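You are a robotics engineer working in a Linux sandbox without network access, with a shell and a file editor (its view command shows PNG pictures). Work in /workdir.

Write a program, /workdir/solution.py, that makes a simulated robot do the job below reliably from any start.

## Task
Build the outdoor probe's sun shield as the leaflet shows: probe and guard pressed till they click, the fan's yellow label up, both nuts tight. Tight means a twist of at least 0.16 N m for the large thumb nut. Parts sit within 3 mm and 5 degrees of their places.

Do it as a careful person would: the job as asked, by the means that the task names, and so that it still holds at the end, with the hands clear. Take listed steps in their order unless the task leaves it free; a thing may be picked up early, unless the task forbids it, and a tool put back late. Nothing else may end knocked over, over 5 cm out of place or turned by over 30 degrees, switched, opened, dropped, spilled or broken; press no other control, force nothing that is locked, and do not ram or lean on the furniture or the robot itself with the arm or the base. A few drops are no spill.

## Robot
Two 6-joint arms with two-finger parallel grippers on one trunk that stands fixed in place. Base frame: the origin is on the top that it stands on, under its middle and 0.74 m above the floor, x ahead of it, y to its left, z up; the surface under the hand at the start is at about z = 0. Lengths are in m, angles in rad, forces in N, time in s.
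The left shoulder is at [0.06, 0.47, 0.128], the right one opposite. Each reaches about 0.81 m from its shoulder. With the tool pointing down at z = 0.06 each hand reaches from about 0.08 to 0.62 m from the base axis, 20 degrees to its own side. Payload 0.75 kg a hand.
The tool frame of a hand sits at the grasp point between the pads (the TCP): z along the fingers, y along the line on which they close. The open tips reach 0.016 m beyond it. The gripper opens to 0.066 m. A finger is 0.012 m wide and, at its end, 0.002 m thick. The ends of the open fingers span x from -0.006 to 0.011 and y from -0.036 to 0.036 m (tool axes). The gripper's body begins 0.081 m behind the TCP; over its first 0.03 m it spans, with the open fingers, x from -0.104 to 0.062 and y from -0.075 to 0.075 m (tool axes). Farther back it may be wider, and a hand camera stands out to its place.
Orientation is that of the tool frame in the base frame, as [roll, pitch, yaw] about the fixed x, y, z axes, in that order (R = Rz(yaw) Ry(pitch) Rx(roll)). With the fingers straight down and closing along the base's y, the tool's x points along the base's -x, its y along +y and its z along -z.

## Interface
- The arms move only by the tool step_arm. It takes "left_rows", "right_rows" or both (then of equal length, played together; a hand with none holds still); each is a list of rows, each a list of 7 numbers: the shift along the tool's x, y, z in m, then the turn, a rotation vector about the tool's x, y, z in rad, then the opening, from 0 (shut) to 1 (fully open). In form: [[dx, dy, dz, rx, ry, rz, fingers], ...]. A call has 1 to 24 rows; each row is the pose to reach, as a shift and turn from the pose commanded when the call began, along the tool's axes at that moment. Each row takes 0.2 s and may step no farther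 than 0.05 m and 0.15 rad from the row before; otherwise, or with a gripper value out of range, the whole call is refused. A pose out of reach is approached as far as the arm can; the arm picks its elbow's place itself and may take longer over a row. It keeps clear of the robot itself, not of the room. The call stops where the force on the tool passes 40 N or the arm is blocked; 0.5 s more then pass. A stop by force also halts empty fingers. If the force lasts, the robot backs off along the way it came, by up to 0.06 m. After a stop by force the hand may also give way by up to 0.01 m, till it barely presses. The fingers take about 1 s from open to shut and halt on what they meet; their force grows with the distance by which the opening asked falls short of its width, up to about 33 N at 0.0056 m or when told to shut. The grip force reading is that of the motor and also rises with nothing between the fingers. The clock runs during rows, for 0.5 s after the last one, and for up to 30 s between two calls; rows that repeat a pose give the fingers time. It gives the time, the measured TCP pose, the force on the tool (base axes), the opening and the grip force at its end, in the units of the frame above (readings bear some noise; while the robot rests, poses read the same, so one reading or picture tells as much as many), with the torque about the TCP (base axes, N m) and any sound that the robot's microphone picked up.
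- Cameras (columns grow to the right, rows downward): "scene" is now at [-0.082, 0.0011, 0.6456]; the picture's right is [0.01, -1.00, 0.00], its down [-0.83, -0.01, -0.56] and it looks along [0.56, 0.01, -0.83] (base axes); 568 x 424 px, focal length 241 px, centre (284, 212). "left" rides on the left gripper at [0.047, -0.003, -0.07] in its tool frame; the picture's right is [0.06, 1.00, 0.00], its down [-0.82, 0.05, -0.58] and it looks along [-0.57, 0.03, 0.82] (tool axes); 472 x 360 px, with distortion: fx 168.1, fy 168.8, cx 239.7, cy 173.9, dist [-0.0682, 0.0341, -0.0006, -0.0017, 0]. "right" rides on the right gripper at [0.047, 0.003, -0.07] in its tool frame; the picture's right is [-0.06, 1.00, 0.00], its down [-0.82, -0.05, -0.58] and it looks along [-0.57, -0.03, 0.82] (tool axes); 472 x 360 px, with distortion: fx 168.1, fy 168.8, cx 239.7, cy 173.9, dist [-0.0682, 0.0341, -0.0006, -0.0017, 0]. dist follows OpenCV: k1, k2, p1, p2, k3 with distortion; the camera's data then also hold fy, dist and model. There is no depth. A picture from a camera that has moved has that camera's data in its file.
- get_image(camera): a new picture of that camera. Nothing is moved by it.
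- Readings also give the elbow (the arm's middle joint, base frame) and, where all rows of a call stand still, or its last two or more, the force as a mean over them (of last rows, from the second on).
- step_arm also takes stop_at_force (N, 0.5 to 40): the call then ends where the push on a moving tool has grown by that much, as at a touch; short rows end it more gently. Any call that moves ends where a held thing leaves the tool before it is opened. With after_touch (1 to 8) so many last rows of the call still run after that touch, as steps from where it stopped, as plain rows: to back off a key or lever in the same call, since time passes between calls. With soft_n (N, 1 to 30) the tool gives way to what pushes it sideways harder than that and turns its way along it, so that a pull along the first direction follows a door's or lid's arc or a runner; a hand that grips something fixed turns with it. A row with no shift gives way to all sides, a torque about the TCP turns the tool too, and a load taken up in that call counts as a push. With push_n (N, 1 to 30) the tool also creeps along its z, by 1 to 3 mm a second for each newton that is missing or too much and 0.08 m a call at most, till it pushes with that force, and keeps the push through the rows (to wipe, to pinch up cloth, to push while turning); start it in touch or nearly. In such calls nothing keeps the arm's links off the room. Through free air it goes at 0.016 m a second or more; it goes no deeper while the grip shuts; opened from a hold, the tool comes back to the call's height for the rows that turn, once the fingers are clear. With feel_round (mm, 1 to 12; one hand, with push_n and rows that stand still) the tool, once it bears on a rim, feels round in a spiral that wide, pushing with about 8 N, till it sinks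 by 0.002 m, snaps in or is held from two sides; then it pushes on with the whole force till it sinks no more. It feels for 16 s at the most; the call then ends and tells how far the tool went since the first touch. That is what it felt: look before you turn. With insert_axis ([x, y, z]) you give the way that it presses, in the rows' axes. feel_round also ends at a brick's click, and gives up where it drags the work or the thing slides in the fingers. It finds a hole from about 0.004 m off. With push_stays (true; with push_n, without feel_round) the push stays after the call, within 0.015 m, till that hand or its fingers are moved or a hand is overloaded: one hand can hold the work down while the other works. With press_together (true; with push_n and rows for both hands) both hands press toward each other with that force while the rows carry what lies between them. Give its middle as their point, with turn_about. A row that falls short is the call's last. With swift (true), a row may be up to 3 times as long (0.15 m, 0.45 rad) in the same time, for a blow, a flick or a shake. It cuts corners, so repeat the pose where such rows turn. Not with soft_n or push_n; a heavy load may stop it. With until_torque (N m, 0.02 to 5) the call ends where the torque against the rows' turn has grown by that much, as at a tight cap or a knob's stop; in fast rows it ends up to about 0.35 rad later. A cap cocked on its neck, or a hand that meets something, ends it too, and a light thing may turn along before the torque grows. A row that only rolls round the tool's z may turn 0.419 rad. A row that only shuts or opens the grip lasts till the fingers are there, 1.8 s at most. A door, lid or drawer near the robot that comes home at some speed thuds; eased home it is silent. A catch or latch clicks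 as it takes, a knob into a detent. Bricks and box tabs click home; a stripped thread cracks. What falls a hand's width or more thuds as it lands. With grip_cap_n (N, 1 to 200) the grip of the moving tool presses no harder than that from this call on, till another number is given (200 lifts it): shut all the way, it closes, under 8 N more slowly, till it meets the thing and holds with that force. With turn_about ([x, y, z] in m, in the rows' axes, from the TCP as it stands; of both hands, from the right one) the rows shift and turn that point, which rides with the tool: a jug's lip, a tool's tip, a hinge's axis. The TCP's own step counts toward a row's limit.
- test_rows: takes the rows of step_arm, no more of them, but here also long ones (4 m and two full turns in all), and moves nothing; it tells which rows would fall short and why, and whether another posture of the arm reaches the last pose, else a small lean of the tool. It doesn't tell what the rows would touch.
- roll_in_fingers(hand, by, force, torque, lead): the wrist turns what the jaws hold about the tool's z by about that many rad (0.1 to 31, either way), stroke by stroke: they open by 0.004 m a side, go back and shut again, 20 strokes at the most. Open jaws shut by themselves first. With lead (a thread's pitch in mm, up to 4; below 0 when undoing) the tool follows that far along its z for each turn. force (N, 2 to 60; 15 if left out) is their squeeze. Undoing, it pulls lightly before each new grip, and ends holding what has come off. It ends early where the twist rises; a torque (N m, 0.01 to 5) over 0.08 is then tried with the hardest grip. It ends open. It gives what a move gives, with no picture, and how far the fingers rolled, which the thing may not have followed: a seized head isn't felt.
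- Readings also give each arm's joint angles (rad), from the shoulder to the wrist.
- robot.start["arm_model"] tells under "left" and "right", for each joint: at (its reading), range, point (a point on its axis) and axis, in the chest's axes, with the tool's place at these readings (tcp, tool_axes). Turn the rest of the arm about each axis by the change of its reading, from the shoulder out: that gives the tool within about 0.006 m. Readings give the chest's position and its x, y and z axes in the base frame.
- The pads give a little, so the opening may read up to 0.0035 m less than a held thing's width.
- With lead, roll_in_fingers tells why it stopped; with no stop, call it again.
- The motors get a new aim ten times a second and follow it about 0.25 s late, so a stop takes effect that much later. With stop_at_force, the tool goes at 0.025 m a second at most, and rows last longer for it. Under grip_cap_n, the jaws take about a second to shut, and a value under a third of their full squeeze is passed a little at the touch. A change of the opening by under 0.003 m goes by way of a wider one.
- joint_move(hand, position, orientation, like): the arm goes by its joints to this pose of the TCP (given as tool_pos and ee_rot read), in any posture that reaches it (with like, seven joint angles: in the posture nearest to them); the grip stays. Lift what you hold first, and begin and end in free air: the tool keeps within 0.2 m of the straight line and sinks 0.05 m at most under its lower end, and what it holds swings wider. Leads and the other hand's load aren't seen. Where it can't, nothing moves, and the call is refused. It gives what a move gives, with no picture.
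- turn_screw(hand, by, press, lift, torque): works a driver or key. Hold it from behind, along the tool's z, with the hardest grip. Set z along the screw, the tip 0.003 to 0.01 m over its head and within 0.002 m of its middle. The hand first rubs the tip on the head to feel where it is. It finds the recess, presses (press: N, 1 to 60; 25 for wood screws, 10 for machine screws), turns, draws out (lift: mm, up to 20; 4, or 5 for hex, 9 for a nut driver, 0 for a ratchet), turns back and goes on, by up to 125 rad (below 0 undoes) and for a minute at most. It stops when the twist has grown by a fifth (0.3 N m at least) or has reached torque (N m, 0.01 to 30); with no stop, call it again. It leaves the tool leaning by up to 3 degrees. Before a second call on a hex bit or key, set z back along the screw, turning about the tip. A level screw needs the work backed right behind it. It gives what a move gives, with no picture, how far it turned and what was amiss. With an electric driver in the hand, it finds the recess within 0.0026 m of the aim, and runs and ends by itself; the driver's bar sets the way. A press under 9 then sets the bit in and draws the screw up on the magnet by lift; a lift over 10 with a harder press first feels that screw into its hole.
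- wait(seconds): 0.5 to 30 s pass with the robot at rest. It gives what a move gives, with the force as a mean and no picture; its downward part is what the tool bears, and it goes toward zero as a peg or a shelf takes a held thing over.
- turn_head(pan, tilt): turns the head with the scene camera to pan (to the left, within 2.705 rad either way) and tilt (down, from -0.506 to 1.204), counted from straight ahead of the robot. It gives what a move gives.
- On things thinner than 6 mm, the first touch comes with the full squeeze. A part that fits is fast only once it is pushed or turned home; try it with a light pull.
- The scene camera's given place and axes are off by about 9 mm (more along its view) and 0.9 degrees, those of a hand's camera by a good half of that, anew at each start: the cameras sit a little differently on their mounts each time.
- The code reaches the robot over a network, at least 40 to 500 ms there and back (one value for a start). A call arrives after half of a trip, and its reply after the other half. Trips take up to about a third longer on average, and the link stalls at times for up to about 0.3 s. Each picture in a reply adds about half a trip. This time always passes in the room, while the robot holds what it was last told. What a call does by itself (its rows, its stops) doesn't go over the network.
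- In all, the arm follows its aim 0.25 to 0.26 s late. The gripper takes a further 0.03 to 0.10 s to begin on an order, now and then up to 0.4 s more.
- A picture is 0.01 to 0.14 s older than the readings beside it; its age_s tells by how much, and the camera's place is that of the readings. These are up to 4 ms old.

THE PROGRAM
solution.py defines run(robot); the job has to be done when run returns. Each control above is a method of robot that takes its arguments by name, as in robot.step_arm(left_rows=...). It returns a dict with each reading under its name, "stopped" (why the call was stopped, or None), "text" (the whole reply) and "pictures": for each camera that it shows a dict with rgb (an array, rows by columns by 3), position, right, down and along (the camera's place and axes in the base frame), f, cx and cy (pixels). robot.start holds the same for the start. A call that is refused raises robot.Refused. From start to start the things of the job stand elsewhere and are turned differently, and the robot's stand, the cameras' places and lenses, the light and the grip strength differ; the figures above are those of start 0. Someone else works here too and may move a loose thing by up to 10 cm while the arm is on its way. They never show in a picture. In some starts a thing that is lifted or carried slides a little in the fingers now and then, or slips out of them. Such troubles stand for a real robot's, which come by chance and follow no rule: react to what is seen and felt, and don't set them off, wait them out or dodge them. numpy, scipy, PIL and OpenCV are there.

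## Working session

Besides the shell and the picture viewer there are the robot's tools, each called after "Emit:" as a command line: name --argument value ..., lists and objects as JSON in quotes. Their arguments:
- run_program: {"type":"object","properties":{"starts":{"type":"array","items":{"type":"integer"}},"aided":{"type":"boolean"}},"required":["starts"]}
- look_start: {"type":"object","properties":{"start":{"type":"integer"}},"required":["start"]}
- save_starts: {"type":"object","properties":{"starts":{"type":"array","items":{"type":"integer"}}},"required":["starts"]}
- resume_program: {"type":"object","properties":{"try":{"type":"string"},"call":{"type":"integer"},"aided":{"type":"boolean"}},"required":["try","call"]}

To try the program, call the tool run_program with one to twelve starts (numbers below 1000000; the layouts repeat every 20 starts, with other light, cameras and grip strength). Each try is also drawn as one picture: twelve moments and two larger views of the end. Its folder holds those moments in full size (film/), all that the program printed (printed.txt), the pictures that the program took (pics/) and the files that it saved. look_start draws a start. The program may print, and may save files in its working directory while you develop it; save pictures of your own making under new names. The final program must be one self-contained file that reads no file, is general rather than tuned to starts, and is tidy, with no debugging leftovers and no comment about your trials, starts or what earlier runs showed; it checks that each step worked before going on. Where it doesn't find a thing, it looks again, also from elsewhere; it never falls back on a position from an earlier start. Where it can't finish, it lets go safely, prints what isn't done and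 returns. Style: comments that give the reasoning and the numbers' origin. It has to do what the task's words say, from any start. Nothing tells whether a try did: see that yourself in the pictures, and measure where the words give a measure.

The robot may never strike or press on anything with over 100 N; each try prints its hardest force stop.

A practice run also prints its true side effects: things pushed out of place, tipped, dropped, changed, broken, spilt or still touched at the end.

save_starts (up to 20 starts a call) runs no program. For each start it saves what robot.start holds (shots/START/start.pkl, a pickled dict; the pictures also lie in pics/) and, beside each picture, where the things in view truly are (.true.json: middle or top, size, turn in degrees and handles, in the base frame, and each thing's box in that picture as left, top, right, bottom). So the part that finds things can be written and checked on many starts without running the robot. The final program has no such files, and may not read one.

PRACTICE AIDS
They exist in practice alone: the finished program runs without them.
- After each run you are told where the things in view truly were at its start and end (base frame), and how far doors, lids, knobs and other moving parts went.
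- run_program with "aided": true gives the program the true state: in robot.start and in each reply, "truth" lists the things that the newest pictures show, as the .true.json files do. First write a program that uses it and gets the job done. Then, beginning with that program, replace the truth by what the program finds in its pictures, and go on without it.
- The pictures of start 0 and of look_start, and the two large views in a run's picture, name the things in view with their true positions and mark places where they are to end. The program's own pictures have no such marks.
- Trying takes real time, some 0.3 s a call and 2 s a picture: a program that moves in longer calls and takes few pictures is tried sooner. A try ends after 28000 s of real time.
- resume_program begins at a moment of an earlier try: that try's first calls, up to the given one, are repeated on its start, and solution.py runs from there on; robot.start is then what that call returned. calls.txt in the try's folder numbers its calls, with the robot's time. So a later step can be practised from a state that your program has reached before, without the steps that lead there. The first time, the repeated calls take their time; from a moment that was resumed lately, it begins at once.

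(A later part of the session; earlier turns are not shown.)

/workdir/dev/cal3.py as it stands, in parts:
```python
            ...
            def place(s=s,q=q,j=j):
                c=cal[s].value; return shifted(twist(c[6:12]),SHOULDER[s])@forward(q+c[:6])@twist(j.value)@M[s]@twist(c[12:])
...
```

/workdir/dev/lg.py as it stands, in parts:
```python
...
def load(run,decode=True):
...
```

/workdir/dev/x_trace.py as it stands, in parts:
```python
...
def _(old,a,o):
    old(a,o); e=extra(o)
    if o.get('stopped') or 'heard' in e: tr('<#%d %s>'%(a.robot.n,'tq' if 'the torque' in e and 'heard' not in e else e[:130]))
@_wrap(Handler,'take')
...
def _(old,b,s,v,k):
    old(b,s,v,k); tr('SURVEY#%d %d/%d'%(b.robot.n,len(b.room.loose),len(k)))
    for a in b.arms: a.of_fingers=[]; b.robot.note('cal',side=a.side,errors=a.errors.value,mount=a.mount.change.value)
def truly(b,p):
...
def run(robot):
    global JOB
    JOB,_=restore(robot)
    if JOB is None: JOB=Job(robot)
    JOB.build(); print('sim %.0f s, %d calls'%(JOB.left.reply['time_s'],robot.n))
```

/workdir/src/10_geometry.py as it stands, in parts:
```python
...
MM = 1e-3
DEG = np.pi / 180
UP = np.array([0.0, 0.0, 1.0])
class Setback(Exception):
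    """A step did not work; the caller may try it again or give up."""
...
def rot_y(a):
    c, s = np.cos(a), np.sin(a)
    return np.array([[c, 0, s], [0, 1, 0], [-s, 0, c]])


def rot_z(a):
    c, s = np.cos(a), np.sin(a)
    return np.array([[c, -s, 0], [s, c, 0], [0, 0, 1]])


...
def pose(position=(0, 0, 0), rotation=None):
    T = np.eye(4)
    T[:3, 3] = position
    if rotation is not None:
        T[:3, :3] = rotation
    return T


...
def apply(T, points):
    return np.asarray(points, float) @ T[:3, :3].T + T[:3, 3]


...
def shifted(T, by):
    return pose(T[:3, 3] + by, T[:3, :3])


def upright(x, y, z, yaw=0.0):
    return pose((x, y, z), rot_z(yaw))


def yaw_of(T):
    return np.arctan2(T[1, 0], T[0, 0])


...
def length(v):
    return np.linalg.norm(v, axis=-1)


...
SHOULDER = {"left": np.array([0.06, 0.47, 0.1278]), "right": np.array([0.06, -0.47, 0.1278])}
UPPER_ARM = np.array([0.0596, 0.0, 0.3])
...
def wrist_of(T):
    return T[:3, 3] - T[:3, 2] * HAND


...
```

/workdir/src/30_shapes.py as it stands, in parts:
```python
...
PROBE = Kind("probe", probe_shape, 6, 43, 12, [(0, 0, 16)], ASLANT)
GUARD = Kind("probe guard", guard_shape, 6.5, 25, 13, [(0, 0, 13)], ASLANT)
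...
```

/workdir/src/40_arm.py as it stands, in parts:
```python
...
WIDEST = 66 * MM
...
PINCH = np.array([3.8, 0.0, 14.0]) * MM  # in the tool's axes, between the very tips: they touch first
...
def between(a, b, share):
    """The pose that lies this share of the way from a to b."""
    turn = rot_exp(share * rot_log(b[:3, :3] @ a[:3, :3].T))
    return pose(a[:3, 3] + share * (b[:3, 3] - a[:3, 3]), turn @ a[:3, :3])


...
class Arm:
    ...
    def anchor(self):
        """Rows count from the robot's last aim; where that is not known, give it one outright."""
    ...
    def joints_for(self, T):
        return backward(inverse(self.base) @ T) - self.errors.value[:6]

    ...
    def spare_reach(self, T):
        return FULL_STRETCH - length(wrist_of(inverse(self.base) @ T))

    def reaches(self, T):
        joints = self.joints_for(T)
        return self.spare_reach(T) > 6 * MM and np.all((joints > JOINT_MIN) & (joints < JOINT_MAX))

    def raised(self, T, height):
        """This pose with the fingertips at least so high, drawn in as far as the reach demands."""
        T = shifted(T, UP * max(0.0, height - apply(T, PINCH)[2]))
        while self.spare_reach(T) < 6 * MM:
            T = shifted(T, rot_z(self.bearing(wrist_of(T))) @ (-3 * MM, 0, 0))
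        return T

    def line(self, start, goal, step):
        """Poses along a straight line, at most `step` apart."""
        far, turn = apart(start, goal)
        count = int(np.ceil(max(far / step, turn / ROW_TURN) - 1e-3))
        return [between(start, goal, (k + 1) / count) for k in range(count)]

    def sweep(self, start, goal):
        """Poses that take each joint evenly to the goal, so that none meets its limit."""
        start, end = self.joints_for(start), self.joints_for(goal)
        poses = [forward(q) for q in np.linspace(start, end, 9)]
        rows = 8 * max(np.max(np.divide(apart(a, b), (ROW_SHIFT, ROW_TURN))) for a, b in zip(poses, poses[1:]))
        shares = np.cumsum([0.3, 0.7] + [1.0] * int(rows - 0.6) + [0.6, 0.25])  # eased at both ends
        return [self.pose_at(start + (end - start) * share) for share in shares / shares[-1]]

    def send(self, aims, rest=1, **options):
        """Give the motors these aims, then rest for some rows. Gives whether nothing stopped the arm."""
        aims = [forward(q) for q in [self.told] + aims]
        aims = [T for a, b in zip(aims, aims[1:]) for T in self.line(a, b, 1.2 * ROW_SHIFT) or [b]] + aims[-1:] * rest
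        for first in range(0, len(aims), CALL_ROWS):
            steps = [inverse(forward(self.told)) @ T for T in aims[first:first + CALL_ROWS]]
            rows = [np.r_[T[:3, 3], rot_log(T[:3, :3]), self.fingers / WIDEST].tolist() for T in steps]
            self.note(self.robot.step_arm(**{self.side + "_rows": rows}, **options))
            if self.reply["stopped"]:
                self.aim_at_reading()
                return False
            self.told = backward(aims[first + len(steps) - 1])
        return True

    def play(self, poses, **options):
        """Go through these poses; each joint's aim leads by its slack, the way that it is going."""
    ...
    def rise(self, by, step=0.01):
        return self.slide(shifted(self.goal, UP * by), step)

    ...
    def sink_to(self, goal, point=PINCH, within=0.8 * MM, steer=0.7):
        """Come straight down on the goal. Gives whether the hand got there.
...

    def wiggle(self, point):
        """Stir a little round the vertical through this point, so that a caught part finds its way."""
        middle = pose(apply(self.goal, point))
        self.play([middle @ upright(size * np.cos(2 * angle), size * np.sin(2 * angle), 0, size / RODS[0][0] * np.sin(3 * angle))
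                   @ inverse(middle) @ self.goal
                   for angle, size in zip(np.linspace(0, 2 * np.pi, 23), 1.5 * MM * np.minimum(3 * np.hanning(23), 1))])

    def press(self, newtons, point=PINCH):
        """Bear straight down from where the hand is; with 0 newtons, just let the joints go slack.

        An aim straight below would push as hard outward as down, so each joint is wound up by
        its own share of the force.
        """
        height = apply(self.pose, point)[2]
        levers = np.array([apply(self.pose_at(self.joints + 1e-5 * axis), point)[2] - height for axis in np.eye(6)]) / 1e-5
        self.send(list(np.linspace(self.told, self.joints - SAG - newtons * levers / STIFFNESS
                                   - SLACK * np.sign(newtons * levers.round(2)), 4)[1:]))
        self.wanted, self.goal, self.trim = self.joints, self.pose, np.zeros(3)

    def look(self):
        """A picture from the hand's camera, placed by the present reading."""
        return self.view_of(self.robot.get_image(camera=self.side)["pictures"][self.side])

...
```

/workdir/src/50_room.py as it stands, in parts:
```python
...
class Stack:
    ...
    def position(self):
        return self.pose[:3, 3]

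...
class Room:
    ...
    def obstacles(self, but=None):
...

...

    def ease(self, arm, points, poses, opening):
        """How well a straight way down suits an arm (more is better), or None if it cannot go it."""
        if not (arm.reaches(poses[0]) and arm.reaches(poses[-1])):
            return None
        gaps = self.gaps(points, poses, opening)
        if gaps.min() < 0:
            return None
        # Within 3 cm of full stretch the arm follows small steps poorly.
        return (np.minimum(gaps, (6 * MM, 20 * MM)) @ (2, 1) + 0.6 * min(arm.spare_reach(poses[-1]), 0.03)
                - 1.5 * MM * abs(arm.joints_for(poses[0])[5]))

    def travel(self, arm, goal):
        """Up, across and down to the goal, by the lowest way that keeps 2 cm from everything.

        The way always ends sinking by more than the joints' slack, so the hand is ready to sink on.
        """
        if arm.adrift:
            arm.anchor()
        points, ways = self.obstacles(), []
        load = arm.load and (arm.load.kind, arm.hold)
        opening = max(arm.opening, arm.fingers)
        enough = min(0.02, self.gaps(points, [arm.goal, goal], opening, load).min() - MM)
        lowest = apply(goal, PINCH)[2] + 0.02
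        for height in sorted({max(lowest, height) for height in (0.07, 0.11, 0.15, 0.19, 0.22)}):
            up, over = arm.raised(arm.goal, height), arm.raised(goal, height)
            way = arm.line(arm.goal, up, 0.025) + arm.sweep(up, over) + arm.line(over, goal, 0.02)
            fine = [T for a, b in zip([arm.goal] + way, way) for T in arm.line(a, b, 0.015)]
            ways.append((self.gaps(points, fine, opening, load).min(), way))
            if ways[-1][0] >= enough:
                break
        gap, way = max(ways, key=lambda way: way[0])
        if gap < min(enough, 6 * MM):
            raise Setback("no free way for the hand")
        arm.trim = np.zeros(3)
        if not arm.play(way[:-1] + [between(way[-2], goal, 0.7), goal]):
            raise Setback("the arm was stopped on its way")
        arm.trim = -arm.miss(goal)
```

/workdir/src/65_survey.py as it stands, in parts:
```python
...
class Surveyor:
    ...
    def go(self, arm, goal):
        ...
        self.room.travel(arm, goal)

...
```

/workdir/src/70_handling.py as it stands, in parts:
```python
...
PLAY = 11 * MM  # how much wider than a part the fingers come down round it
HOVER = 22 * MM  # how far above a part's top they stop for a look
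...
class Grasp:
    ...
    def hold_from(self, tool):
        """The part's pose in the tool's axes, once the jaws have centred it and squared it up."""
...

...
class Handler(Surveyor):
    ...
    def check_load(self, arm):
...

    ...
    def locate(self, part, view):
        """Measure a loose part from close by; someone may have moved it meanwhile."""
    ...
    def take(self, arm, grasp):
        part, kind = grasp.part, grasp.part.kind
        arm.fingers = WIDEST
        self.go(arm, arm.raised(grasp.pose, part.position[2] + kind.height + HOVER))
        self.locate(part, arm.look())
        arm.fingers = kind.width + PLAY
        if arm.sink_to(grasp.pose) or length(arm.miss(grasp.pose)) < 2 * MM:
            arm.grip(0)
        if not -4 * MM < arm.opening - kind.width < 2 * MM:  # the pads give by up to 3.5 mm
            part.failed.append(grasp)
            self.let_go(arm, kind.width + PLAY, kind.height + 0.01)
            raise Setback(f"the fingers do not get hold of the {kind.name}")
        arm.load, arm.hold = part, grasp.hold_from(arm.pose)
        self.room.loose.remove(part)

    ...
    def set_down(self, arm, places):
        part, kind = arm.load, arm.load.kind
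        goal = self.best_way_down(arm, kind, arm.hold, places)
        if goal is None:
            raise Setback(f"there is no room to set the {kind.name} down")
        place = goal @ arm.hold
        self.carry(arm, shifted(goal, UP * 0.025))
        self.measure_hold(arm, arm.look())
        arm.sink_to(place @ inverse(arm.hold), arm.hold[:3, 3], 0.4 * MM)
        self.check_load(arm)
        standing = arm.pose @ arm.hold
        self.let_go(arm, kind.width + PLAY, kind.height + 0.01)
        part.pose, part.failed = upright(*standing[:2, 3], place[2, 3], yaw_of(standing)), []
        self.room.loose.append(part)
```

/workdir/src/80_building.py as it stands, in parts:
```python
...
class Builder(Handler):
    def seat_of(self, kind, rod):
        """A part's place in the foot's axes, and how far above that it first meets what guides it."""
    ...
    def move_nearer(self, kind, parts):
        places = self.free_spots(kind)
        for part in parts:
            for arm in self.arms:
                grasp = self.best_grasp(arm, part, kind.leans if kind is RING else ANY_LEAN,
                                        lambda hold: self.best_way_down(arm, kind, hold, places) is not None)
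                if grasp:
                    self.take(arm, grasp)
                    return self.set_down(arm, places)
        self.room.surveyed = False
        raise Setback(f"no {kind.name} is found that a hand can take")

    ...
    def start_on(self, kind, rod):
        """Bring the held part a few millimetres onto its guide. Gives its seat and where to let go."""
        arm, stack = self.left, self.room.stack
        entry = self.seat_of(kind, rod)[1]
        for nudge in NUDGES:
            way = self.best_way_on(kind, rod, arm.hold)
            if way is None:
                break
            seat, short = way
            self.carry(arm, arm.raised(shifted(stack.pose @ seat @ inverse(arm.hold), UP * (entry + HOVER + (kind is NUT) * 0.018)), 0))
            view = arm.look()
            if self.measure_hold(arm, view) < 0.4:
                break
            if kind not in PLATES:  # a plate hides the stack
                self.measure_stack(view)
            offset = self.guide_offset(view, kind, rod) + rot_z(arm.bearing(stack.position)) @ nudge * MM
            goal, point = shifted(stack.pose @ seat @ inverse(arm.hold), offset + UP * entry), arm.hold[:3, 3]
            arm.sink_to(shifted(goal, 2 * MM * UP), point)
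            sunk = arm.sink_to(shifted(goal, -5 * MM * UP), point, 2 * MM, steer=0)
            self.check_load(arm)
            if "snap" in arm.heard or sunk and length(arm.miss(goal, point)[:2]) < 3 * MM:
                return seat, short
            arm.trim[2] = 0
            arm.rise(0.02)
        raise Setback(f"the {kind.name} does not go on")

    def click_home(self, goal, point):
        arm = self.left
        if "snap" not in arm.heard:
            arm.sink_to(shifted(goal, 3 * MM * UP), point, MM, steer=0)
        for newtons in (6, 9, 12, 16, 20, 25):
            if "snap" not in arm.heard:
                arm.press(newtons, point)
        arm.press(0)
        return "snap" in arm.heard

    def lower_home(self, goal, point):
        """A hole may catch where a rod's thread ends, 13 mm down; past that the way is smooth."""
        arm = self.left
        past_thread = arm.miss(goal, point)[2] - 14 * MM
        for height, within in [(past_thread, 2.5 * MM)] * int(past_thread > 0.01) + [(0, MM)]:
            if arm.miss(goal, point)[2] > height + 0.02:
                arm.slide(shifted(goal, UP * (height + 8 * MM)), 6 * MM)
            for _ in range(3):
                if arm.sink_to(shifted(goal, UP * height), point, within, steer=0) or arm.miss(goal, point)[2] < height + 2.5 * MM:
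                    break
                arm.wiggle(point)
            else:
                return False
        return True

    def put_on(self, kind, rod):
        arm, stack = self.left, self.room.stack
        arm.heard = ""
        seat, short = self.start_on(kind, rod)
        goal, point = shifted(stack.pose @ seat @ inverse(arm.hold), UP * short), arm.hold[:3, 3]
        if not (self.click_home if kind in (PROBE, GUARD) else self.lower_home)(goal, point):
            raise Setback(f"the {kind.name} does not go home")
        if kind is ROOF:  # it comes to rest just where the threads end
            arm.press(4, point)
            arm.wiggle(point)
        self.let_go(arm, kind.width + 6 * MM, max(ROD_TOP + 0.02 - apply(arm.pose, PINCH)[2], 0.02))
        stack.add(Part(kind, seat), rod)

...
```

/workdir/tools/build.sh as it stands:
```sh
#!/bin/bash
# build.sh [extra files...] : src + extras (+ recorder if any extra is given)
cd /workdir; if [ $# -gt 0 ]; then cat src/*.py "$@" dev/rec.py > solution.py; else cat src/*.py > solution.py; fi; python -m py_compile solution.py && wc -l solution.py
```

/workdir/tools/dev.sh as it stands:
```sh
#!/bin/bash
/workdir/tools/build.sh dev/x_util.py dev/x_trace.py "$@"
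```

```bash
cd /workdir; python - <<'E'
def sub(p,a,b):
    s=open(p).read(); assert a in s,(p,a); open(p,'w').write(s.replace(a,b))
def cut(p,a,b,new):
    s=open(p).read(); i=s.index(a); j=s.index(b,i) if b else len(s); open(p,'w').write(s[:i]+new+s[j:])
open('dev/ed.py','w').write('''import glob
def _p(p): return p if '/' in p else glob.glob('/workdir/src/%s_*.py'%p)[0]
def sub(p,a,b):
    p=_p(p); s=open(p).read(); assert a in s,(p,a); open(p,'w').write(s.replace(a,b))
def cut(p,a,b,new):
    p=_p(p); s=open(p).read(); i=s.index(a); j=s.index(b,i) if b else len(s); open(p,'w').write(s[:i]+new+s[j:])
''')
exec(open('dev/ed.py').read())
cut('40','    def wiggle','    def press','')
sub('40','''    def look(self):''','''    def wiggle(self, point):
        """Bear down lightly and stir, so that a caught part finds its way.

        Waist and wrist have the least friction. They draw a star 2 mm round the point, whose strokes
        all pass near its middle, while the hand rolls by 2 degrees either way.
        """
        self.press(3, point)
        self.send([self.told + (0.0055 * np.sin(angle), 0, 0, 0, -0.01 * np.cos(angle), 0.045 * np.sin(angle / 2))
                   for angle in np.repeat(np.arange(11) * 150 * DEG, 2)] + [self.told])
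        self.wanted, self.goal = self.joints, self.pose

    def look(self):''')
sub('40','''    def reaches(self, T):
        joints = self.joints_for(T)
        return self.spare_reach(T) > 6 * MM and''','''    def forearm(self, T):
        """Points along the forearm's middle when the tool has this pose."""
        waist, shoulder = self.joints_for(T)[:2]
        return np.linspace(wrist_of(T), apply(self.base, rot_z(waist) @ rot_y(shoulder) @ UPPER_ARM), 12)

    def reaches(self, T, spare):
        joints = self.joints_for(T)
        return self.spare_reach(T) > spare and''')
cut('50','    def ease',None,'''    def ease(self, arm, points, poses, opening):
        """How well a straight way down suits an arm (more is better), or None if it cannot go it."""
        # Within 3 cm of its full stretch the arm does not follow small steps.
        if not (arm.reaches(poses[0], 0.03) and arm.reaches(poses[-1], 0.02)):
            return None
        gaps = self.gaps(points, poses, opening)
        if gaps.min() < 0 or length(points[points[:, 2] > 0.1, None] - arm.forearm(poses[0])).min() < 0.05:
            return None
        return (np.minimum(gaps, (6 * MM, 20 * MM)) @ (2, 1) + 0.3 * min(arm.spare_reach(poses[-1]), 0.045)
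                - 1.5 * MM * abs(arm.joints_for(poses[0])[5]))

    def travel(self, arm, goal):
        """Up, across and down to the goal, crossing at the lowest height that keeps 2 cm from everything.

        The way always ends sinking by more than the joints' slack, so the hand is ready to sink on.
        """
        def gap_along(*poses):
            fine = [poses[0]] + [T for a, b in zip(poses, poses[1:]) for T in arm.line(a, b, 0.015)]
            return max(0.0, self.gaps(points, fine, arm.opening if arm.load else max(arm.opening, arm.fingers),
                                      arm.load and (arm.load.kind, arm.hold)).min())

        if arm.adrift:
            arm.anchor()
        points, ways = self.obstacles(), []
        lowest = apply(goal, PINCH)[2] + 0.02
        for height in sorted({max(lowest, height) for height in (0.07, 0.11, 0.15, 0.19, 0.22)}):
            up, over = arm.raised(arm.goal, height), arm.raised(goal, height)
            if all(gap_along(low, high) >= min(gap_along(low), 6 * MM) / 2 for low, high in ((arm.goal, up), (goal, over))):
                across = arm.sweep(up, over)
                ways.append((gap_along(up, *across), arm.line(arm.goal, up, 0.025) + across + arm.line(over, goal, 0.02)))
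                if ways[-1][0] >= 0.02:
                    break
        gap, way = max(ways, key=lambda way: way[0], default=(0, None))
        if gap < 6 * MM:
            raise Setback("there is no free way for the hand")
        arm.trim = np.zeros(3)
        if not arm.play(way[:-1] + [between(way[-2], goal, 0.7), goal]):
            self.surveyed = False
            raise Setback("the arm was stopped on its way")
        arm.trim = -arm.miss(goal)
''')
cut('70','''        arm.fingers = WIDEST
        self.go(arm, arm.raised(grasp''','''        self.locate(part''','''        part.failed.append(grasp)  # till it has worked
        hover, points = arm.raised(grasp.pose, part.position[2] + kind.height + HOVER), self.room.obstacles(but=part)
        # Wide open, as far as there is room, the fingers hide least.
        arm.fingers = max(np.linspace(WIDEST, kind.width + PLAY, 5),
                          key=lambda opening: min(self.room.gaps(points, [hover], opening)[0], 8 * MM))
        self.go(arm, hover)
''')
sub('70','''            part.failed.append(grasp)
            self.let_go''','''            self.let_go''')
sub('70','''        arm.load, arm.hold = part, grasp.hold_from(arm.pose)
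''','''        arm.load, arm.hold, part.failed = part, grasp.hold_from(arm.pose), []
''')
sub('70',"part.pose, part.failed = upright(*standing[:2, 3], place[2, 3], yaw_of(standing)), []","part.pose = upright(*standing[:2, 3], place[2, 3], yaw_of(standing))")
sub('80','''            for arm in self.arms:
                grasp''','''            for arm in sorted(self.arms, key=lambda arm: length(part.position - SHOULDER[arm.side])):
                grasp''')
cut('80','''            sunk = arm.sink_to''','''                return seat, short''','''            arm.sink_to(shifted(goal, -5 * MM * UP), point, 2 * MM, steer=0)
            self.check_load(arm)
            miss = arm.miss(goal, point)  # the probe meets its catch early
            if "snap" in arm.heard or miss[2] < (-0.8 if kind is PROBE else -2.5) * MM and length(miss[:2]) < 3 * MM:
''')
sub('80','''        if not (self.click_home if kind in (PROBE, GUARD) else self.lower_home)(goal, point):
''','''        if not (self.click_home if kind in (PROBE, GUARD) else self.lower_home)(goal, point):
            arm.rise(self.seat_of(kind, rod)[1] - short - arm.miss(goal, point)[2] + 0.02, 4 * MM)
''')
sub('80','''            arm.press(4, point)
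''','')
sub('80',"arm.sink_to(shifted(goal, 3 * MM * UP), point, MM, steer=0)","arm.sink_to(shifted(goal, 3 * MM * UP), point, 1.5 * MM, steer=0)")
cut('80','''            for _ in range(3):
                if arm.sink_to''','''        return True

    def put_on''','''            for wiggles in range(5):
                if wiggles:
                    arm.wiggle(point)
                arm.sink_to(shifted(goal, UP * height), point, within, steer=0)
                if arm.miss(goal, point)[2] < height + 2.5 * MM:
                    break
            else:
                return False
''')
sub('dev/x_trace.py','''    for a in b.arms: a.of_fingers=[]''','''    b.nsurvey=getattr(b,'nsurvey',0)+(len(b.room.loose)<len(k))
    if b.nsurvey>1: raise RuntimeError('dev abort')
    for a in b.arms: a.of_fingers=[]''')
sub('dev/x_trace.py',"else e[:130]))","else re.sub(r'stops so far.*?\\| |\\(the readings.*','',e)[:110]))\n    if 'stops so far: 2' in e and 'passed its limit' in e: raise RuntimeError('dev abort')")
E
export OMP_NUM_THREADS=1; (python dev/plan.py runs/024_start10? >/tmp/a.txt 2>&1 & python dev/plan.py runs/019_start1? >/tmp/b.txt 2>&1; wait); cat /tmp/a.txt /tmp/b.txt | grep -E 'FAIL|Error|File'; cat /tmp/a.txt /tmp/b.txt | tr ' ' '\n' | grep -E '/50|s[0-9]|e[0-9]|g[0-9]' | tr '\n' ' '; tools/dev.sh
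```

```text
13 49s  pr guR> ri+15 S+10 S+10 ri+20 SR>+5 SR> ri+5 SRg1.6> SR> de faR> L+10 LFAIL roR> nu/10 nuR>
15 25s  pr gu ri+15 S+10 S+10 ri+20 S/42+5 SR>+5 ri+5 SR> SFAIL de faR> L+5 L/42+15 ro/30 nu nu/10
S/42^g1.4 SRg0.3> dee29 Sg1.4+5 L/20g1.3>+5 Sg1.3+10 SRg1.9>+5 S^g0.3+10 SRg1.8>+5 rig0.7+20 nu/20g0.7 SRg1.6> Sg0.2 LR/50g1.8>+10 nuRg1.8>/10 S/42g0.8+5 rig1.7+15 1883 solution.py
```

Emit:
run_program --starts '[101,102,103,112,117,113]' --aided true

```text
start 101: the program ran to its end; ended at 1347 s after 631 calls; force stops 0; side effects: sh roof is still touched; picture: runs/026_start101/film.png
truly, at the start (base frame, m): shield foot middle [0.395, 0.092, 0.073], turned -86.0 degrees; louvre ring middle [0.259, 0.424, 0.012], turned -79.0 degrees; short spacer middle [0.215, 0.129, 0.008], turned 70.0 degrees; short spacer middle [0.246, 0.05, 0.008], turned 151.0 degrees; louvre ring middle [0.285, 0.286, 0.012], turned -79.0 degrees; short spacer middle [0.415, -0.193, 0.013], turned -56.0 degrees; short spacer middle [0.519, -0.231, 0.008], turned -14.0 degrees; louvre ring middle [0.396, 0.45, 0.012], turned -79.0 degrees; short spacer middle [0.299, -0.266, 0.013], turned -88.0 degrees; short spacer middle [0.19, 0.093, 0.008], turned 36.0 degrees; fan deck middle [0.422, 0.313, 0.017], turned -79.0 degrees; small fan middle [0.114, -0.119, 0.01], turned -65.0 degrees; shield roof middle [0.423, -0.098, 0.019], turned -176.0 degrees; long spacer middle [0.1, -0.199, 0.019], turned -34.0 degrees; long spacer middle [0.563, -0.189, 0.019], turned -119.0 degrees; long probe middle [0.34, -0.012, 0.027], turned 118.0 degrees
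truly, at the end (base frame, m): shield foot middle [0.397, 0.095, 0.073], turned -83.0 degrees; louvre ring middle [0.398, 0.096, 0.032], turned 98.0 degrees; louvre ring middle [0.397, 0.095, 0.05], turned 98.0 degrees; louvre ring middle [0.397, 0.094, 0.068], turned -82.0 degrees; fan deck middle [0.397, 0.095, 0.092], turned -82.0 degrees; small fan middle [0.397, 0.096, 0.103], turned 8.0 degrees; shield roof middle [0.161, 0.091, 0.014], turned 150.0 degrees; long spacer middle [0.402, 0.057, 0.112], turned -14.0 degrees; long spacer middle [0.393, 0.132, 0.112], turned -9.0 degrees; large thumb nut middle [0.34, -0.257, 0.012], turned 93.0 degrees; large thumb nut middle [0.17, -0.048, 0.007], turned 22.0 degrees; green t-shirt middle [0.307, -0.488, 0.039], its own corners (two of the hem, then the upper outer ends) [[0.388, -0.493, 0.006], [0.312, -0.511, 0.005], [0.291, -0.39, 0.005], [0.368, -0.561, 0.007]], the middle of its top edge [0.215, -0.435, 0.006], 17% lying open; washing basket middle [0.422, -0.478, 0.043], turned -90.0 degrees; orange t-shirt middle [0.514, -0.459, 0.039], its own corners (two of the hem, then the upper outer ends) [[0.49, -0.399, 0.005], [0.537, -0.45, 0.005], [0.504, -0.567, 0.005], [0.475, -0.484, 0.005]], the middle of its top edge [0.493, -0.475, 0.081], 17% lying open; green parts board middle [0.365, -0.147, 0.008], turned -91.0 degrees; green parts board middle [0.341, 0.368, 0.005], turned -79.0 degrees
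Setback: the fan does not go home
Setback: the roof is not where it was
Setback: there is no free way for the hand
Setback: there is no free way for the hand
Setback: there is no free way for the hand
Setback: there is no free way for the hand
Setback: there is no free way for the hand
CRASH Setback('too many setbacks') [('run', 1858), ('build', 1750), ('persist', 1746)]
real 1983 s cpu 86 s

start 102: the program ran to its end; ended at 1327 s after 733 calls; force stops 0; side effects: none; picture: runs/026_start102/film.png
truly, at the start (base frame, m): shield foot middle [0.369, 0.101, 0.073], turned -90.0 degrees; louvre ring middle [0.286, 0.422, 0.012], turned -95.0 degrees; short spacer middle [0.652, -0.189, 0.008], turned -149.0 degrees; short spacer middle [0.219, 0.131, 0.008], turned -137.0 degrees; louvre ring middle [0.261, 0.274, 0.012], turned -171.0 degrees; short spacer middle [0.134, -0.235, 0.008], turned 150.0 degrees; short spacer middle [0.436, -0.245, 0.013], turned 24.0 degrees; louvre ring middle [0.426, 0.41, 0.012], turned -95.0 degrees; short spacer middle [0.197, 0.027, 0.008], turned -54.0 degrees; short spacer middle [0.252, 0.069, 0.008], turned 150.0 degrees; fan deck middle [0.413, 0.27, 0.017], turned -95.0 degrees; small fan middle [0.108, -0.167, 0.01], turned 88.0 degrees; shield roof middle [0.432, -0.083, 0.019], turned -90.0 degrees; long spacer middle [0.326, -0.078, 0.024], turned -10.0 degrees; long spacer middle [0.293, -0.169, 0.024], turned -150.0 degrees; long probe middle [0.498, 0.135, 0.022], turned 146.0 degrees
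truly, at the end (base frame, m): shield foot middle [0.369, 0.102, 0.073], turned -91.0 degrees; louvre ring middle [0.369, 0.101, 0.032], turned -91.0 degrees; louvre ring middle [0.369, 0.102, 0.05], turned 89.0 degrees; louvre ring middle [0.369, 0.101, 0.069], turned -91.0 degrees; fan deck middle [0.369, 0.102, 0.092], turned -91.0 degrees; shield roof middle [0.369, 0.102, 0.135], turned -92.0 degrees; large thumb nut middle [0.368, 0.064, 0.141], turned 140.0 degrees; large thumb nut middle [0.37, 0.14, 0.141], turned 174.0 degrees; green t-shirt middle [0.307, -0.488, 0.039], its own corners (two of the hem, then the upper outer ends) [[0.388, -0.492, 0.006], [0.312, -0.511, 0.005], [0.291, -0.39, 0.005], [0.368, -0.561, 0.007]], the middle of its top edge [0.215, -0.435, 0.006], 17% lying open; washing basket middle [0.422, -0.478, 0.043], turned -90.0 degrees; green parts board middle [0.349, 0.346, 0.005], turned -95.0 degrees; orange t-shirt middle [0.514, -0.459, 0.039], its own corners (two of the hem, then the upper outer ends) [[0.49, -0.399, 0.005], [0.537, -0.45, 0.005], [0.504, -0.566, 0.005], [0.476, -0.483, 0.005]], the middle of its top edge [0.493, -0.475, 0.081], 17% lying open; blue plug middle [0.319, 0.69, 0.006], turned 90.0 degrees; red plug middle [0.277, 0.702, 0.006], turned 90.0 degrees; green plug middle [0.193, 0.695, 0.006], turned 90.0 degrees; orange plug middle [0.235, 0.73, 0.006], turned 90.0 degrees
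sim 1327 s, 733 calls
real 2547 s cpu 72 s

start 103: the program ran to its end; ended at 639 s after 293 calls; force stops 0; side effects: sh louvre1 is still touched; picture: runs/026_start103/film.png
truly, at the start (base frame, m): shield foot middle [0.393, 0.071, 0.073], turned 172.0 degrees; louvre ring middle [0.283, 0.391, 0.012], turned -92.0 degrees; short spacer middle [0.156, 0.033, 0.008], turned -50.0 degrees; short spacer middle [0.232, -0.032, 0.008], turned -51.0 degrees; louvre ring middle [0.279, 0.252, 0.012], turned -92.0 degrees; short spacer middle [0.316, -0.353, 0.008], turned -110.0 degrees; short spacer middle [0.437, -0.244, 0.013], turned 164.0 degrees; louvre ring middle [0.423, 0.388, 0.012], turned -92.0 degrees; short spacer middle [0.256, 0.081, 0.008], turned -111.0 degrees; fan deck middle [0.419, 0.248, 0.017], turned -92.0 degrees; small fan middle [0.296, -0.277, 0.015], turned 121.0 degrees; shield roof middle [0.432, -0.133, 0.019], turned -90.0 degrees; long spacer middle [0.617, -0.315, 0.019], turned -77.0 degrees; long spacer middle [0.215, -0.336, 0.019], turned -78.0 degrees; long probe middle [0.129, 0.096, 0.022], turned -37.0 degrees; sintered probe guard middle [0.293, -0.219, 0.018], turned -36.0 degrees
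truly, at the end (base frame, m): shield foot middle [0.393, 0.071, 0.073], turned 172.0 degrees; louvre ring middle [0.399, 0.114, 0.04], turned 24.0 degrees; louvre ring middle [0.393, 0.07, 0.163], turned -8.0 degrees; short spacer middle [0.316, -0.353, 0.008], turned -110.0 degrees; short spacer middle [0.437, -0.244, 0.013], turned 164.0 degrees; louvre ring middle [0.423, 0.388, 0.012], turned -92.0 degrees; fan deck middle [0.419, 0.248, 0.017], turned -92.0 degrees; small fan middle [0.296, -0.277, 0.015], turned 121.0 degrees; shield roof middle [0.432, -0.133, 0.019], turned -90.0 degrees; long spacer middle [0.617, -0.315, 0.019], turned -77.0 degrees; long spacer middle [0.215, -0.336, 0.019], turned -78.0 degrees; large thumb nut middle [0.32, -0.178, 0.012], turned -177.0 degrees; large thumb nut middle [0.482, -0.32, 0.012], turned -160.0 degrees; green t-shirt middle [0.307, -0.538, 0.039], its own corners (two of the hem, then the upper outer ends) [[0.388, -0.542, 0.006], [0.312, -0.561, 0.005], [0.291, -0.44, 0.005], [0.368, -0.611, 0.007]], the middle of its top edge [0.215, -0.485, 0.006], 17% lying open; sun shield leaflet middle [0.637, 0.141, 0.133], turned -93.0 degrees; washing basket middle [0.422, -0.528, 0.043], turned -90.0 degrees
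Setback: the arm was stopped on its way
Setback: the louvre ring has slipped out of the fingers
Setback: the louvre ring does not go home
Setback: the louvre ring does not go home
Setback: the louvre ring does not go home
Setback: the louvre ring does not go home
CRASH Setback('too many setbacks') [('run', 1858), ('build', 1750), ('persist', 1746)]
real 851 s cpu 68 s

start 112: the program ran to its end; ended at 1760 s after 794 calls; force stops 0; side effects: none; picture: runs/026_start112/film.png
truly, at the start (base frame, m): shield foot middle [0.381, 0.134, 0.073], turned -91.0 degrees; louvre ring middle [0.274, 0.455, 0.012], turned -93.0 degrees; short spacer middle [0.363, -0.202, 0.013], turned 33.0 degrees; short spacer middle [0.279, 0.065, 0.008], turned 121.0 degrees; louvre ring middle [0.267, 0.315, 0.012], turned -93.0 degrees; short spacer middle [0.622, -0.154, 0.008], turned 87.0 degrees; short spacer middle [0.14, -0.289, 0.008], turned 52.0 degrees; louvre ring middle [0.414, 0.448, 0.012], turned -93.0 degrees; short spacer middle [0.215, -0.002, 0.008], turned -119.0 degrees; short spacer middle [0.132, 0.103, 0.008], turned -26.0 degrees; fan deck middle [0.407, 0.308, 0.017], turned -93.0 degrees; small fan middle [0.407, -0.248, 0.015], turned -43.0 degrees; shield roof middle [0.444, -0.098, 0.019], turned -102.0 degrees; long spacer middle [0.435, 0.006, 0.019], turned -79.0 degrees; long spacer middle [0.537, -0.142, 0.019], turned 114.0 degrees; long probe middle [0.478, 0.081, 0.022], turned 59.0 degrees
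truly, at the end (base frame, m): shield foot middle [0.38, 0.137, 0.073], turned -61.0 degrees; louvre ring middle [0.38, 0.137, 0.032], turned 118.0 degrees; louvre ring middle [0.38, 0.137, 0.05], turned -60.0 degrees; louvre ring middle [0.38, 0.137, 0.069], turned 119.0 degrees; fan deck middle [0.379, 0.137, 0.092], turned -60.0 degrees; shield roof middle [0.379, 0.138, 0.135], turned -62.0 degrees; large thumb nut middle [0.398, 0.104, 0.142], turned 44.0 degrees; large thumb nut middle [0.361, 0.17, 0.141], turned 96.0 degrees; green t-shirt middle [0.307, -0.488, 0.039], its own corners (two of the hem, then the upper outer ends) [[0.388, -0.492, 0.006], [0.312, -0.511, 0.005], [0.291, -0.39, 0.005], [0.368, -0.561, 0.007]], the middle of its top edge [0.215, -0.435, 0.006], 17% lying open; washing basket middle [0.422, -0.478, 0.043], turned -90.0 degrees; sun shield leaflet middle [0.635, 0.107, 0.133], turned -90.0 degrees; orange t-shirt middle [0.514, -0.459, 0.039], its own corners (two of the hem, then the upper outer ends) [[0.49, -0.399, 0.005], [0.537, -0.45, 0.005], [0.504, -0.566, 0.005], [0.476, -0.483, 0.005]], the middle of its top edge [0.493, -0.475, 0.081], 17% lying open; green parts board middle [0.362, -0.144, 0.008], turned -103.0 degrees; green parts board middle [0.341, 0.381, 0.005], turned -93.0 degrees
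Setback: the louvre ring is not where it was
Setback: there is no free way for the hand
Setback: the fingers do not get hold of the thumb nut
Setback: a thumb nut does not come tight
CRASH IndexError('list index out of range') [('run', 1858), ('build', 1750), ('persist', 1743), ('new', 1794), ('_', 1851)]
real 3160 s cpu 93 s

start 117: the program ran to its end; ended at 667 s after 306 calls; force stops 0; side effects: none; picture: runs/026_start117/film.png
truly, at the start (base frame, m): shield foot middle [0.386, 0.083, 0.073], turned -6.0 degrees; louvre ring middle [0.301, 0.449, 0.012], turned -91.0 degrees; short spacer middle [0.172, -0.252, 0.008], turned 79.0 degrees; short spacer middle [0.17, 0.0, 0.008], turned 8.0 degrees; louvre ring middle [0.161, 0.241, 0.007], turned -10.0 degrees; short spacer middle [0.346, -0.302, 0.008], turned -27.0 degrees; short spacer middle [0.505, 0.173, 0.008], turned -151.0 degrees; louvre ring middle [0.441, 0.445, 0.012], turned -91.0 degrees; short spacer middle [0.375, -0.27, 0.013], turned 37.0 degrees; short spacer middle [0.349, -0.051, 0.013], turned 22.0 degrees; fan deck middle [0.438, 0.305, 0.017], turned -91.0 degrees; small fan middle [0.29, -0.066, 0.015], turned -158.0 degrees; shield roof middle [0.432, -0.083, 0.019], turned -90.0 degrees; long spacer middle [0.278, -0.165, 0.024], turned 76.0 degrees; long spacer middle [0.432, -0.197, 0.024], turned -89.0 degrees; long probe middle [0.126, -0.121, 0.022], turned 37.0 degrees
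truly, at the end (base frame, m): shield foot middle [0.386, 0.083, 0.073], turned -6.0 degrees; louvre ring middle [0.387, 0.083, 0.05], turned -7.0 degrees; short spacer middle [0.172, -0.252, 0.008], turned 79.0 degrees; louvre ring middle [0.386, 0.083, 0.032], turned -6.0 degrees; short spacer middle [0.346, -0.302, 0.008], turned -27.0 degrees; louvre ring middle [0.441, 0.445, 0.012], turned -91.0 degrees; short spacer middle [0.375, -0.27, 0.013], turned 37.0 degrees; short spacer middle [0.423, 0.078, 0.065], turned -75.0 degrees; fan deck middle [0.438, 0.305, 0.017], turned -91.0 degrees; small fan middle [0.29, -0.066, 0.015], turned -158.0 degrees; shield roof middle [0.432, -0.083, 0.019], turned -90.0 degrees; long spacer middle [0.278, -0.165, 0.024], turned 76.0 degrees; long spacer middle [0.432, -0.197, 0.024], turned -89.0 degrees; long probe middle [0.386, 0.083, 0.041], turned 75.0 degrees; sintered probe guard middle [0.386, 0.083, 0.057], turned -175.0 degrees; large thumb nut middle [0.523, -0.183, 0.009], turned 56.0 degrees
Setback: the louvre ring is not where it was
Setback: the arm was stopped on its way
Setback: the arm was stopped on its way
Setback: the arm was stopped on its way
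Setback: the arm was stopped on its way
Setback: the arm was stopped on its way
Setback: the arm was stopped on its way
CRASH Setback('too many setbacks') [('run', 1858), ('build', 1750), ('persist', 1746)]
real 757 s cpu 89 s

start 113: the program ran to its end; ended at 1547 s after 849 calls; force stops 0; side effects: none; picture: runs/026_start113/film.png
truly, at the start (base frame, m): shield foot middle [0.357, 0.062, 0.073], turned 158.0 degrees; louvre ring middle [0.304, 0.39, 0.012], turned -92.0 degrees; short spacer middle [0.095, -0.324, 0.008], turned 4.0 degrees; short spacer middle [0.243, -0.228, 0.013], turned 122.0 degrees; louvre ring middle [0.3, 0.25, 0.012], turned -92.0 degrees; short spacer middle [0.327, -0.351, 0.008], turned 2.0 degrees; louvre ring middle [0.444, 0.386, 0.012], turned -92.0 degrees; short spacer middle [0.426, -0.328, 0.013], turned -150.0 degrees; short spacer middle [0.197, -0.137, 0.008], turned -151.0 degrees; fan deck middle [0.44, 0.246, 0.017], turned -92.0 degrees; small fan middle [0.264, -0.281, 0.015], turned -155.0 degrees; shield roof middle [0.429, -0.148, 0.019], turned 127.0 degrees; long spacer middle [0.481, -0.013, 0.019], turned 83.0 degrees; long spacer middle [0.389, -0.352, 0.019], turned -73.0 degrees; long probe middle [0.23, 0.076, 0.022], turned 149.0 degrees; sintered probe guard middle [0.291, -0.213, 0.018], turned -59.0 degrees
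truly, at the end (base frame, m): shield foot middle [0.353, 0.062, 0.073], turned 154.0 degrees; louvre ring middle [0.353, 0.062, 0.032], turned -26.0 degrees; louvre ring middle [0.354, 0.061, 0.05], turned -26.0 degrees; louvre ring middle [0.353, 0.061, 0.069], turned 154.0 degrees; fan deck middle [0.353, 0.061, 0.092], turned -27.0 degrees; shield roof middle [0.354, 0.061, 0.135], turned 154.0 degrees; large thumb nut middle [0.387, 0.045, 0.141], turned -2.0 degrees; large thumb nut middle [0.319, 0.078, 0.141], turned 73.0 degrees; green t-shirt middle [0.307, -0.538, 0.039], its own corners (two of the hem, then the upper outer ends) [[0.388, -0.542, 0.006], [0.312, -0.561, 0.005], [0.291, -0.44, 0.005], [0.368, -0.611, 0.007]], the middle of its top edge [0.215, -0.485, 0.006], 17% lying open; washing basket middle [0.422, -0.528, 0.043], turned -90.0 degrees; orange t-shirt middle [0.515, -0.509, 0.039], its own corners (two of the hem, then the upper outer ends) [[0.49, -0.449, 0.005], [0.537, -0.5, 0.005], [0.504, -0.616, 0.005], [0.476, -0.533, 0.005]], the middle of its top edge [0.493, -0.525, 0.081], 17% lying open; green parts board middle [0.372, 0.318, 0.005], turned -92.0 degrees; blue plug middle [0.319, 0.64, 0.006], turned 90.0 degrees; red plug middle [0.277, 0.652, 0.006], turned 90.0 degrees; green plug middle [0.193, 0.645, 0.006], turned 90.0 degrees; orange plug middle [0.235, 0.68, 0.006], turned 90.0 degrees
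Setback: there is no free way for the hand
sim 1547 s, 849 calls
real 2675 s cpu 93 s
```

```bash
cd /workdir; cat > tools/odd.sh <<'E'
#!/bin/bash
# odd.sh run... : trace lines with something unusual
for r in "$@"; do echo "== $(basename $r)"; sed -E 's/(down hold[^ ]*( [^ ]*\)[^ ]*)?) BLOCK F[0-9]*\([^)]*\)/\1 _/g; s/<#[0-9]* heard: snap>/snap/; s/ v\b( v\b)+ / v /g; s/Setback: //' $r/trace.txt | grep -E "${PAT:-\*\*|NOTSEAT|<#[0-9]* [^t]}" | awk '{k=$0; gsub(/[0-9]/,"",k); if(k!=p) print; p=k}' | cut -c1-${W:-420}; done
E
chmod +x tools/odd.sh; tools/odd.sh runs/026_*
```

```text
== 026_start101
12 fan #393 [L20#393 loc77 v o38.9] hold75 stk69 v BLOCK F12(1.7 0.3 2.6) p3 wig0.0 BLOCK F9(1.1 0.6 2.7) p3 wig-0.2 BLOCK F8(1.6 0.1 2.6) p3 wig0.0 BLOCK F9(1.8 -0.0 2.6) p3 wig-0.1 BLOCK F8(1.9 -0.0 2.5) ** the fan does not go home ** down hold80 v
15 roof #518 [L40#518 loc3 ** the roof is not where it was **
15 roof #521 SURVEY#558 3/3 stk93 [L40#561 loc100 v o16.6] ** there is no free way for the hand ** down hold86 v
15 roof #575 [L20#575 loc97 v(1.3 0.7 -0.4) o16.6] ** there is no free way for the hand ** down hold100 v
15 roof #591 [L20#591 loc98 v o16.6] ** there is no free way for the hand ** down hold97 _
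15 roof #625 [L20#625 loc95 v(-1.1 0.5 0.8) o16.6] ** there is no free way for the hand ** ** CRASH Setback('too many setbacks') [('run', 1858), ('build', 1750), ('persist', 1746)] ** ** real 1983 s cpu 86 s **
== 026_start102
    run_down #571 stk83 v r8/3S2.8 r10/1S2.8 r7/2S2.8 r9/6S2.8 r8/5S2.8 r7/4S2.8 <#605 stopped in row 9 (left hand): the held thing left the tool; the commanded pose is now the measured one> r0/-2S0.0 None TRUE(-2.0 -0.0 -6.0)T0
    pull_tight #715 stk42 v r-9/-4 r0/-1 r24/27 r28/25 r30/26 True TRUE(-5.2 -0.2 -6.0)T0 stk40 ** sim 1327 s, 733 calls ** ** real 2547 s cpu 72 s **
== 026_start103
2 louvre ri #119 [L0#119 loc100 v o32.5] <#126 stopped in row 20 (left hand): the held thing left the tool; the commanded pose is now the measured one> ** the arm was stopped on its way ** ** Setback: the louvre ring has slipped out of the fingers **
2 louvre ri #127 anc0 SURVEY#164 16/16 stk57 [L0#166 loc100 v o32.5] hold66 v BLOCK F25(2.5 0.1 29.7) p3 wig-0.1 BLOCK F8(2.7 0.2 29.7) p3 wig-0.3 BLOCK F8(2.6 0.2 29.4) p3 wig-0.4 BLOCK F8(2.6 0.1 28.9) p3 wig-0.3 BLOCK F8(2.7 -0.1 28.6) ** the louvre ring does not go home ** down hold69(1 0 -6)t6 BLOCK F19(1.0 0.1 3.1)
2 louvre ri #200 [L0#200 loc97 v o32.5] hold69 v BLOCK F7(0.8 0.5 7.7) p3 wig-6.6 v BLOCK F21(2.5 -0.9 25.3) p3 wig0.3 BLOCK F8(2.3 -0.7 25.5) p3 wig-0.2 BLOCK F9(2.1 -0.6 25.4) p3 wig-0.1 BLOCK F8(2.1 -0.8 25.3) p3 wig-0.3 BLOCK F7(2.0 -0.8 25.0) ** the louvre ring does not go home ** down hold95(0 0 -10)t10 BLOCK F18(0.8 0.3 5.6)
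2 louvre ri #235 [L0#235 loc98 v o32.5] hold68 v BLOCK F20(3.2 -0.6 25.2) p3 wig0.0 BLOCK F8(3.1 -0.4 25.2) p3 wig0.0 BLOCK F18(2.9 -0.2 25.0) p3 wig0.1 BLOCK F8(2.7 -0.1 25.1) p3 wig0.0 BLOCK F8(2.8 -0.1 25.1) ** the louvre ring does not go home ** down hold31 _
2 louvre ri #268 [L0#268 loc99 v o32.5] hold67(-1 1 -0) v BLOCK F20(3.1 -0.7 24.5) p3 wig0.1 BLOCK F16(3.1 -0.6 24.4) p3 wig0.2 BLOCK F9(3.1 -0.6 24.6) p3 wig0.0 BLOCK F8(3.0 -0.6 24.6) p3 wig0.1 BLOCK F8(3.0 -0.6 24.6) ** the louvre ring does not go home ** ** CRASH Setback('too many setbacks') [('run', 1858), ('build', 1750), ('persist', 1746)] ** ** real 851 s cpu 68 s **
== 026_start112
5 louvre ri #181 [L0#181 loc11 ** the louvre ring is not where it was **
16 thumb nut #590 [L20#590 ** there is no free way for the hand **
16 thumb nut #591 [L20#591 loc91(5 0 4)t22 v(-77.9 -3.6 -4.0) ** the fingers do not get hold of the thumb nut **
    pull_tight #785 stk32(10 4 -0) BLOCK F5(-0.1 -0.1 7.0) False TRUE(17.7 5.0 -5.0)T0 ** a thumb nut does not come tight ** ** CRASH IndexError('list index out of range') [('run', 1858), ('build', 1750), ('persist', 1743), ('new', 1794), ('_', 1851)] ** ** real 3160 s cpu 93 s **
== 026_start113
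14 long spac #491 [R40#491 ** there is no free way for the hand **
    run_down #639 stk94 v r8/7S2.8 r10/2S2.8 r12/8S2.8 r13/3S2.8 r13/1S2.8 <#668 stopped in row 8 (left hand): the held thing left the tool; the commanded pose is now the measured one> r0/2S-0.6 None TRUE(0.5 0.9 -5.0)T0
    pull_tight #832 stk38 v(-1.1 -0.6 0.2) r-6/-1 r7/-1 r24/24 r29/26 r37/25 True TRUE(-1.6 -3.6 -6.0)T0 stk39(-2 -0 -0) ** sim 1547 s, 849 calls ** ** real 2675 s cpu 93 s **
== 026_start117
5 louvre ri #160 [L0#160 loc10 ** the louvre ring is not where it was **
7 short spa #250 [R30#250 <#252 the right upper arm leant on something, up to 28 N | stopped in row 11 (right hand): the arm was blocked (uppe> ** the arm was stopped on its way **
7 short spa #253 anc2 <#255 the right upper arm leant on something, up to 55 N | hardest press of base, trunk or arm so far: 54 N | stoppe> ** the arm was stopped on its way **
7 short spa #262 anc3 SURVEY#299 11/11 stk77 [R30#301 <#303 the right upper arm leant on something, up to 27 N | hardest press of base, trunk or arm so far: 54 N | stoppe> ** the arm was stopped on its way **
7 short spa #304 anc1 <#306 the right upper arm leant on something, up to 54 N | hardest press of base, trunk or arm so far: 54 N | stoppe> ** the arm was stopped on its way ** ** CRASH Setback('too many setbacks') [('run', 1858), ('build', 1750), ('persist', 1746)] ** ** real 757 s cpu 89 s **
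```

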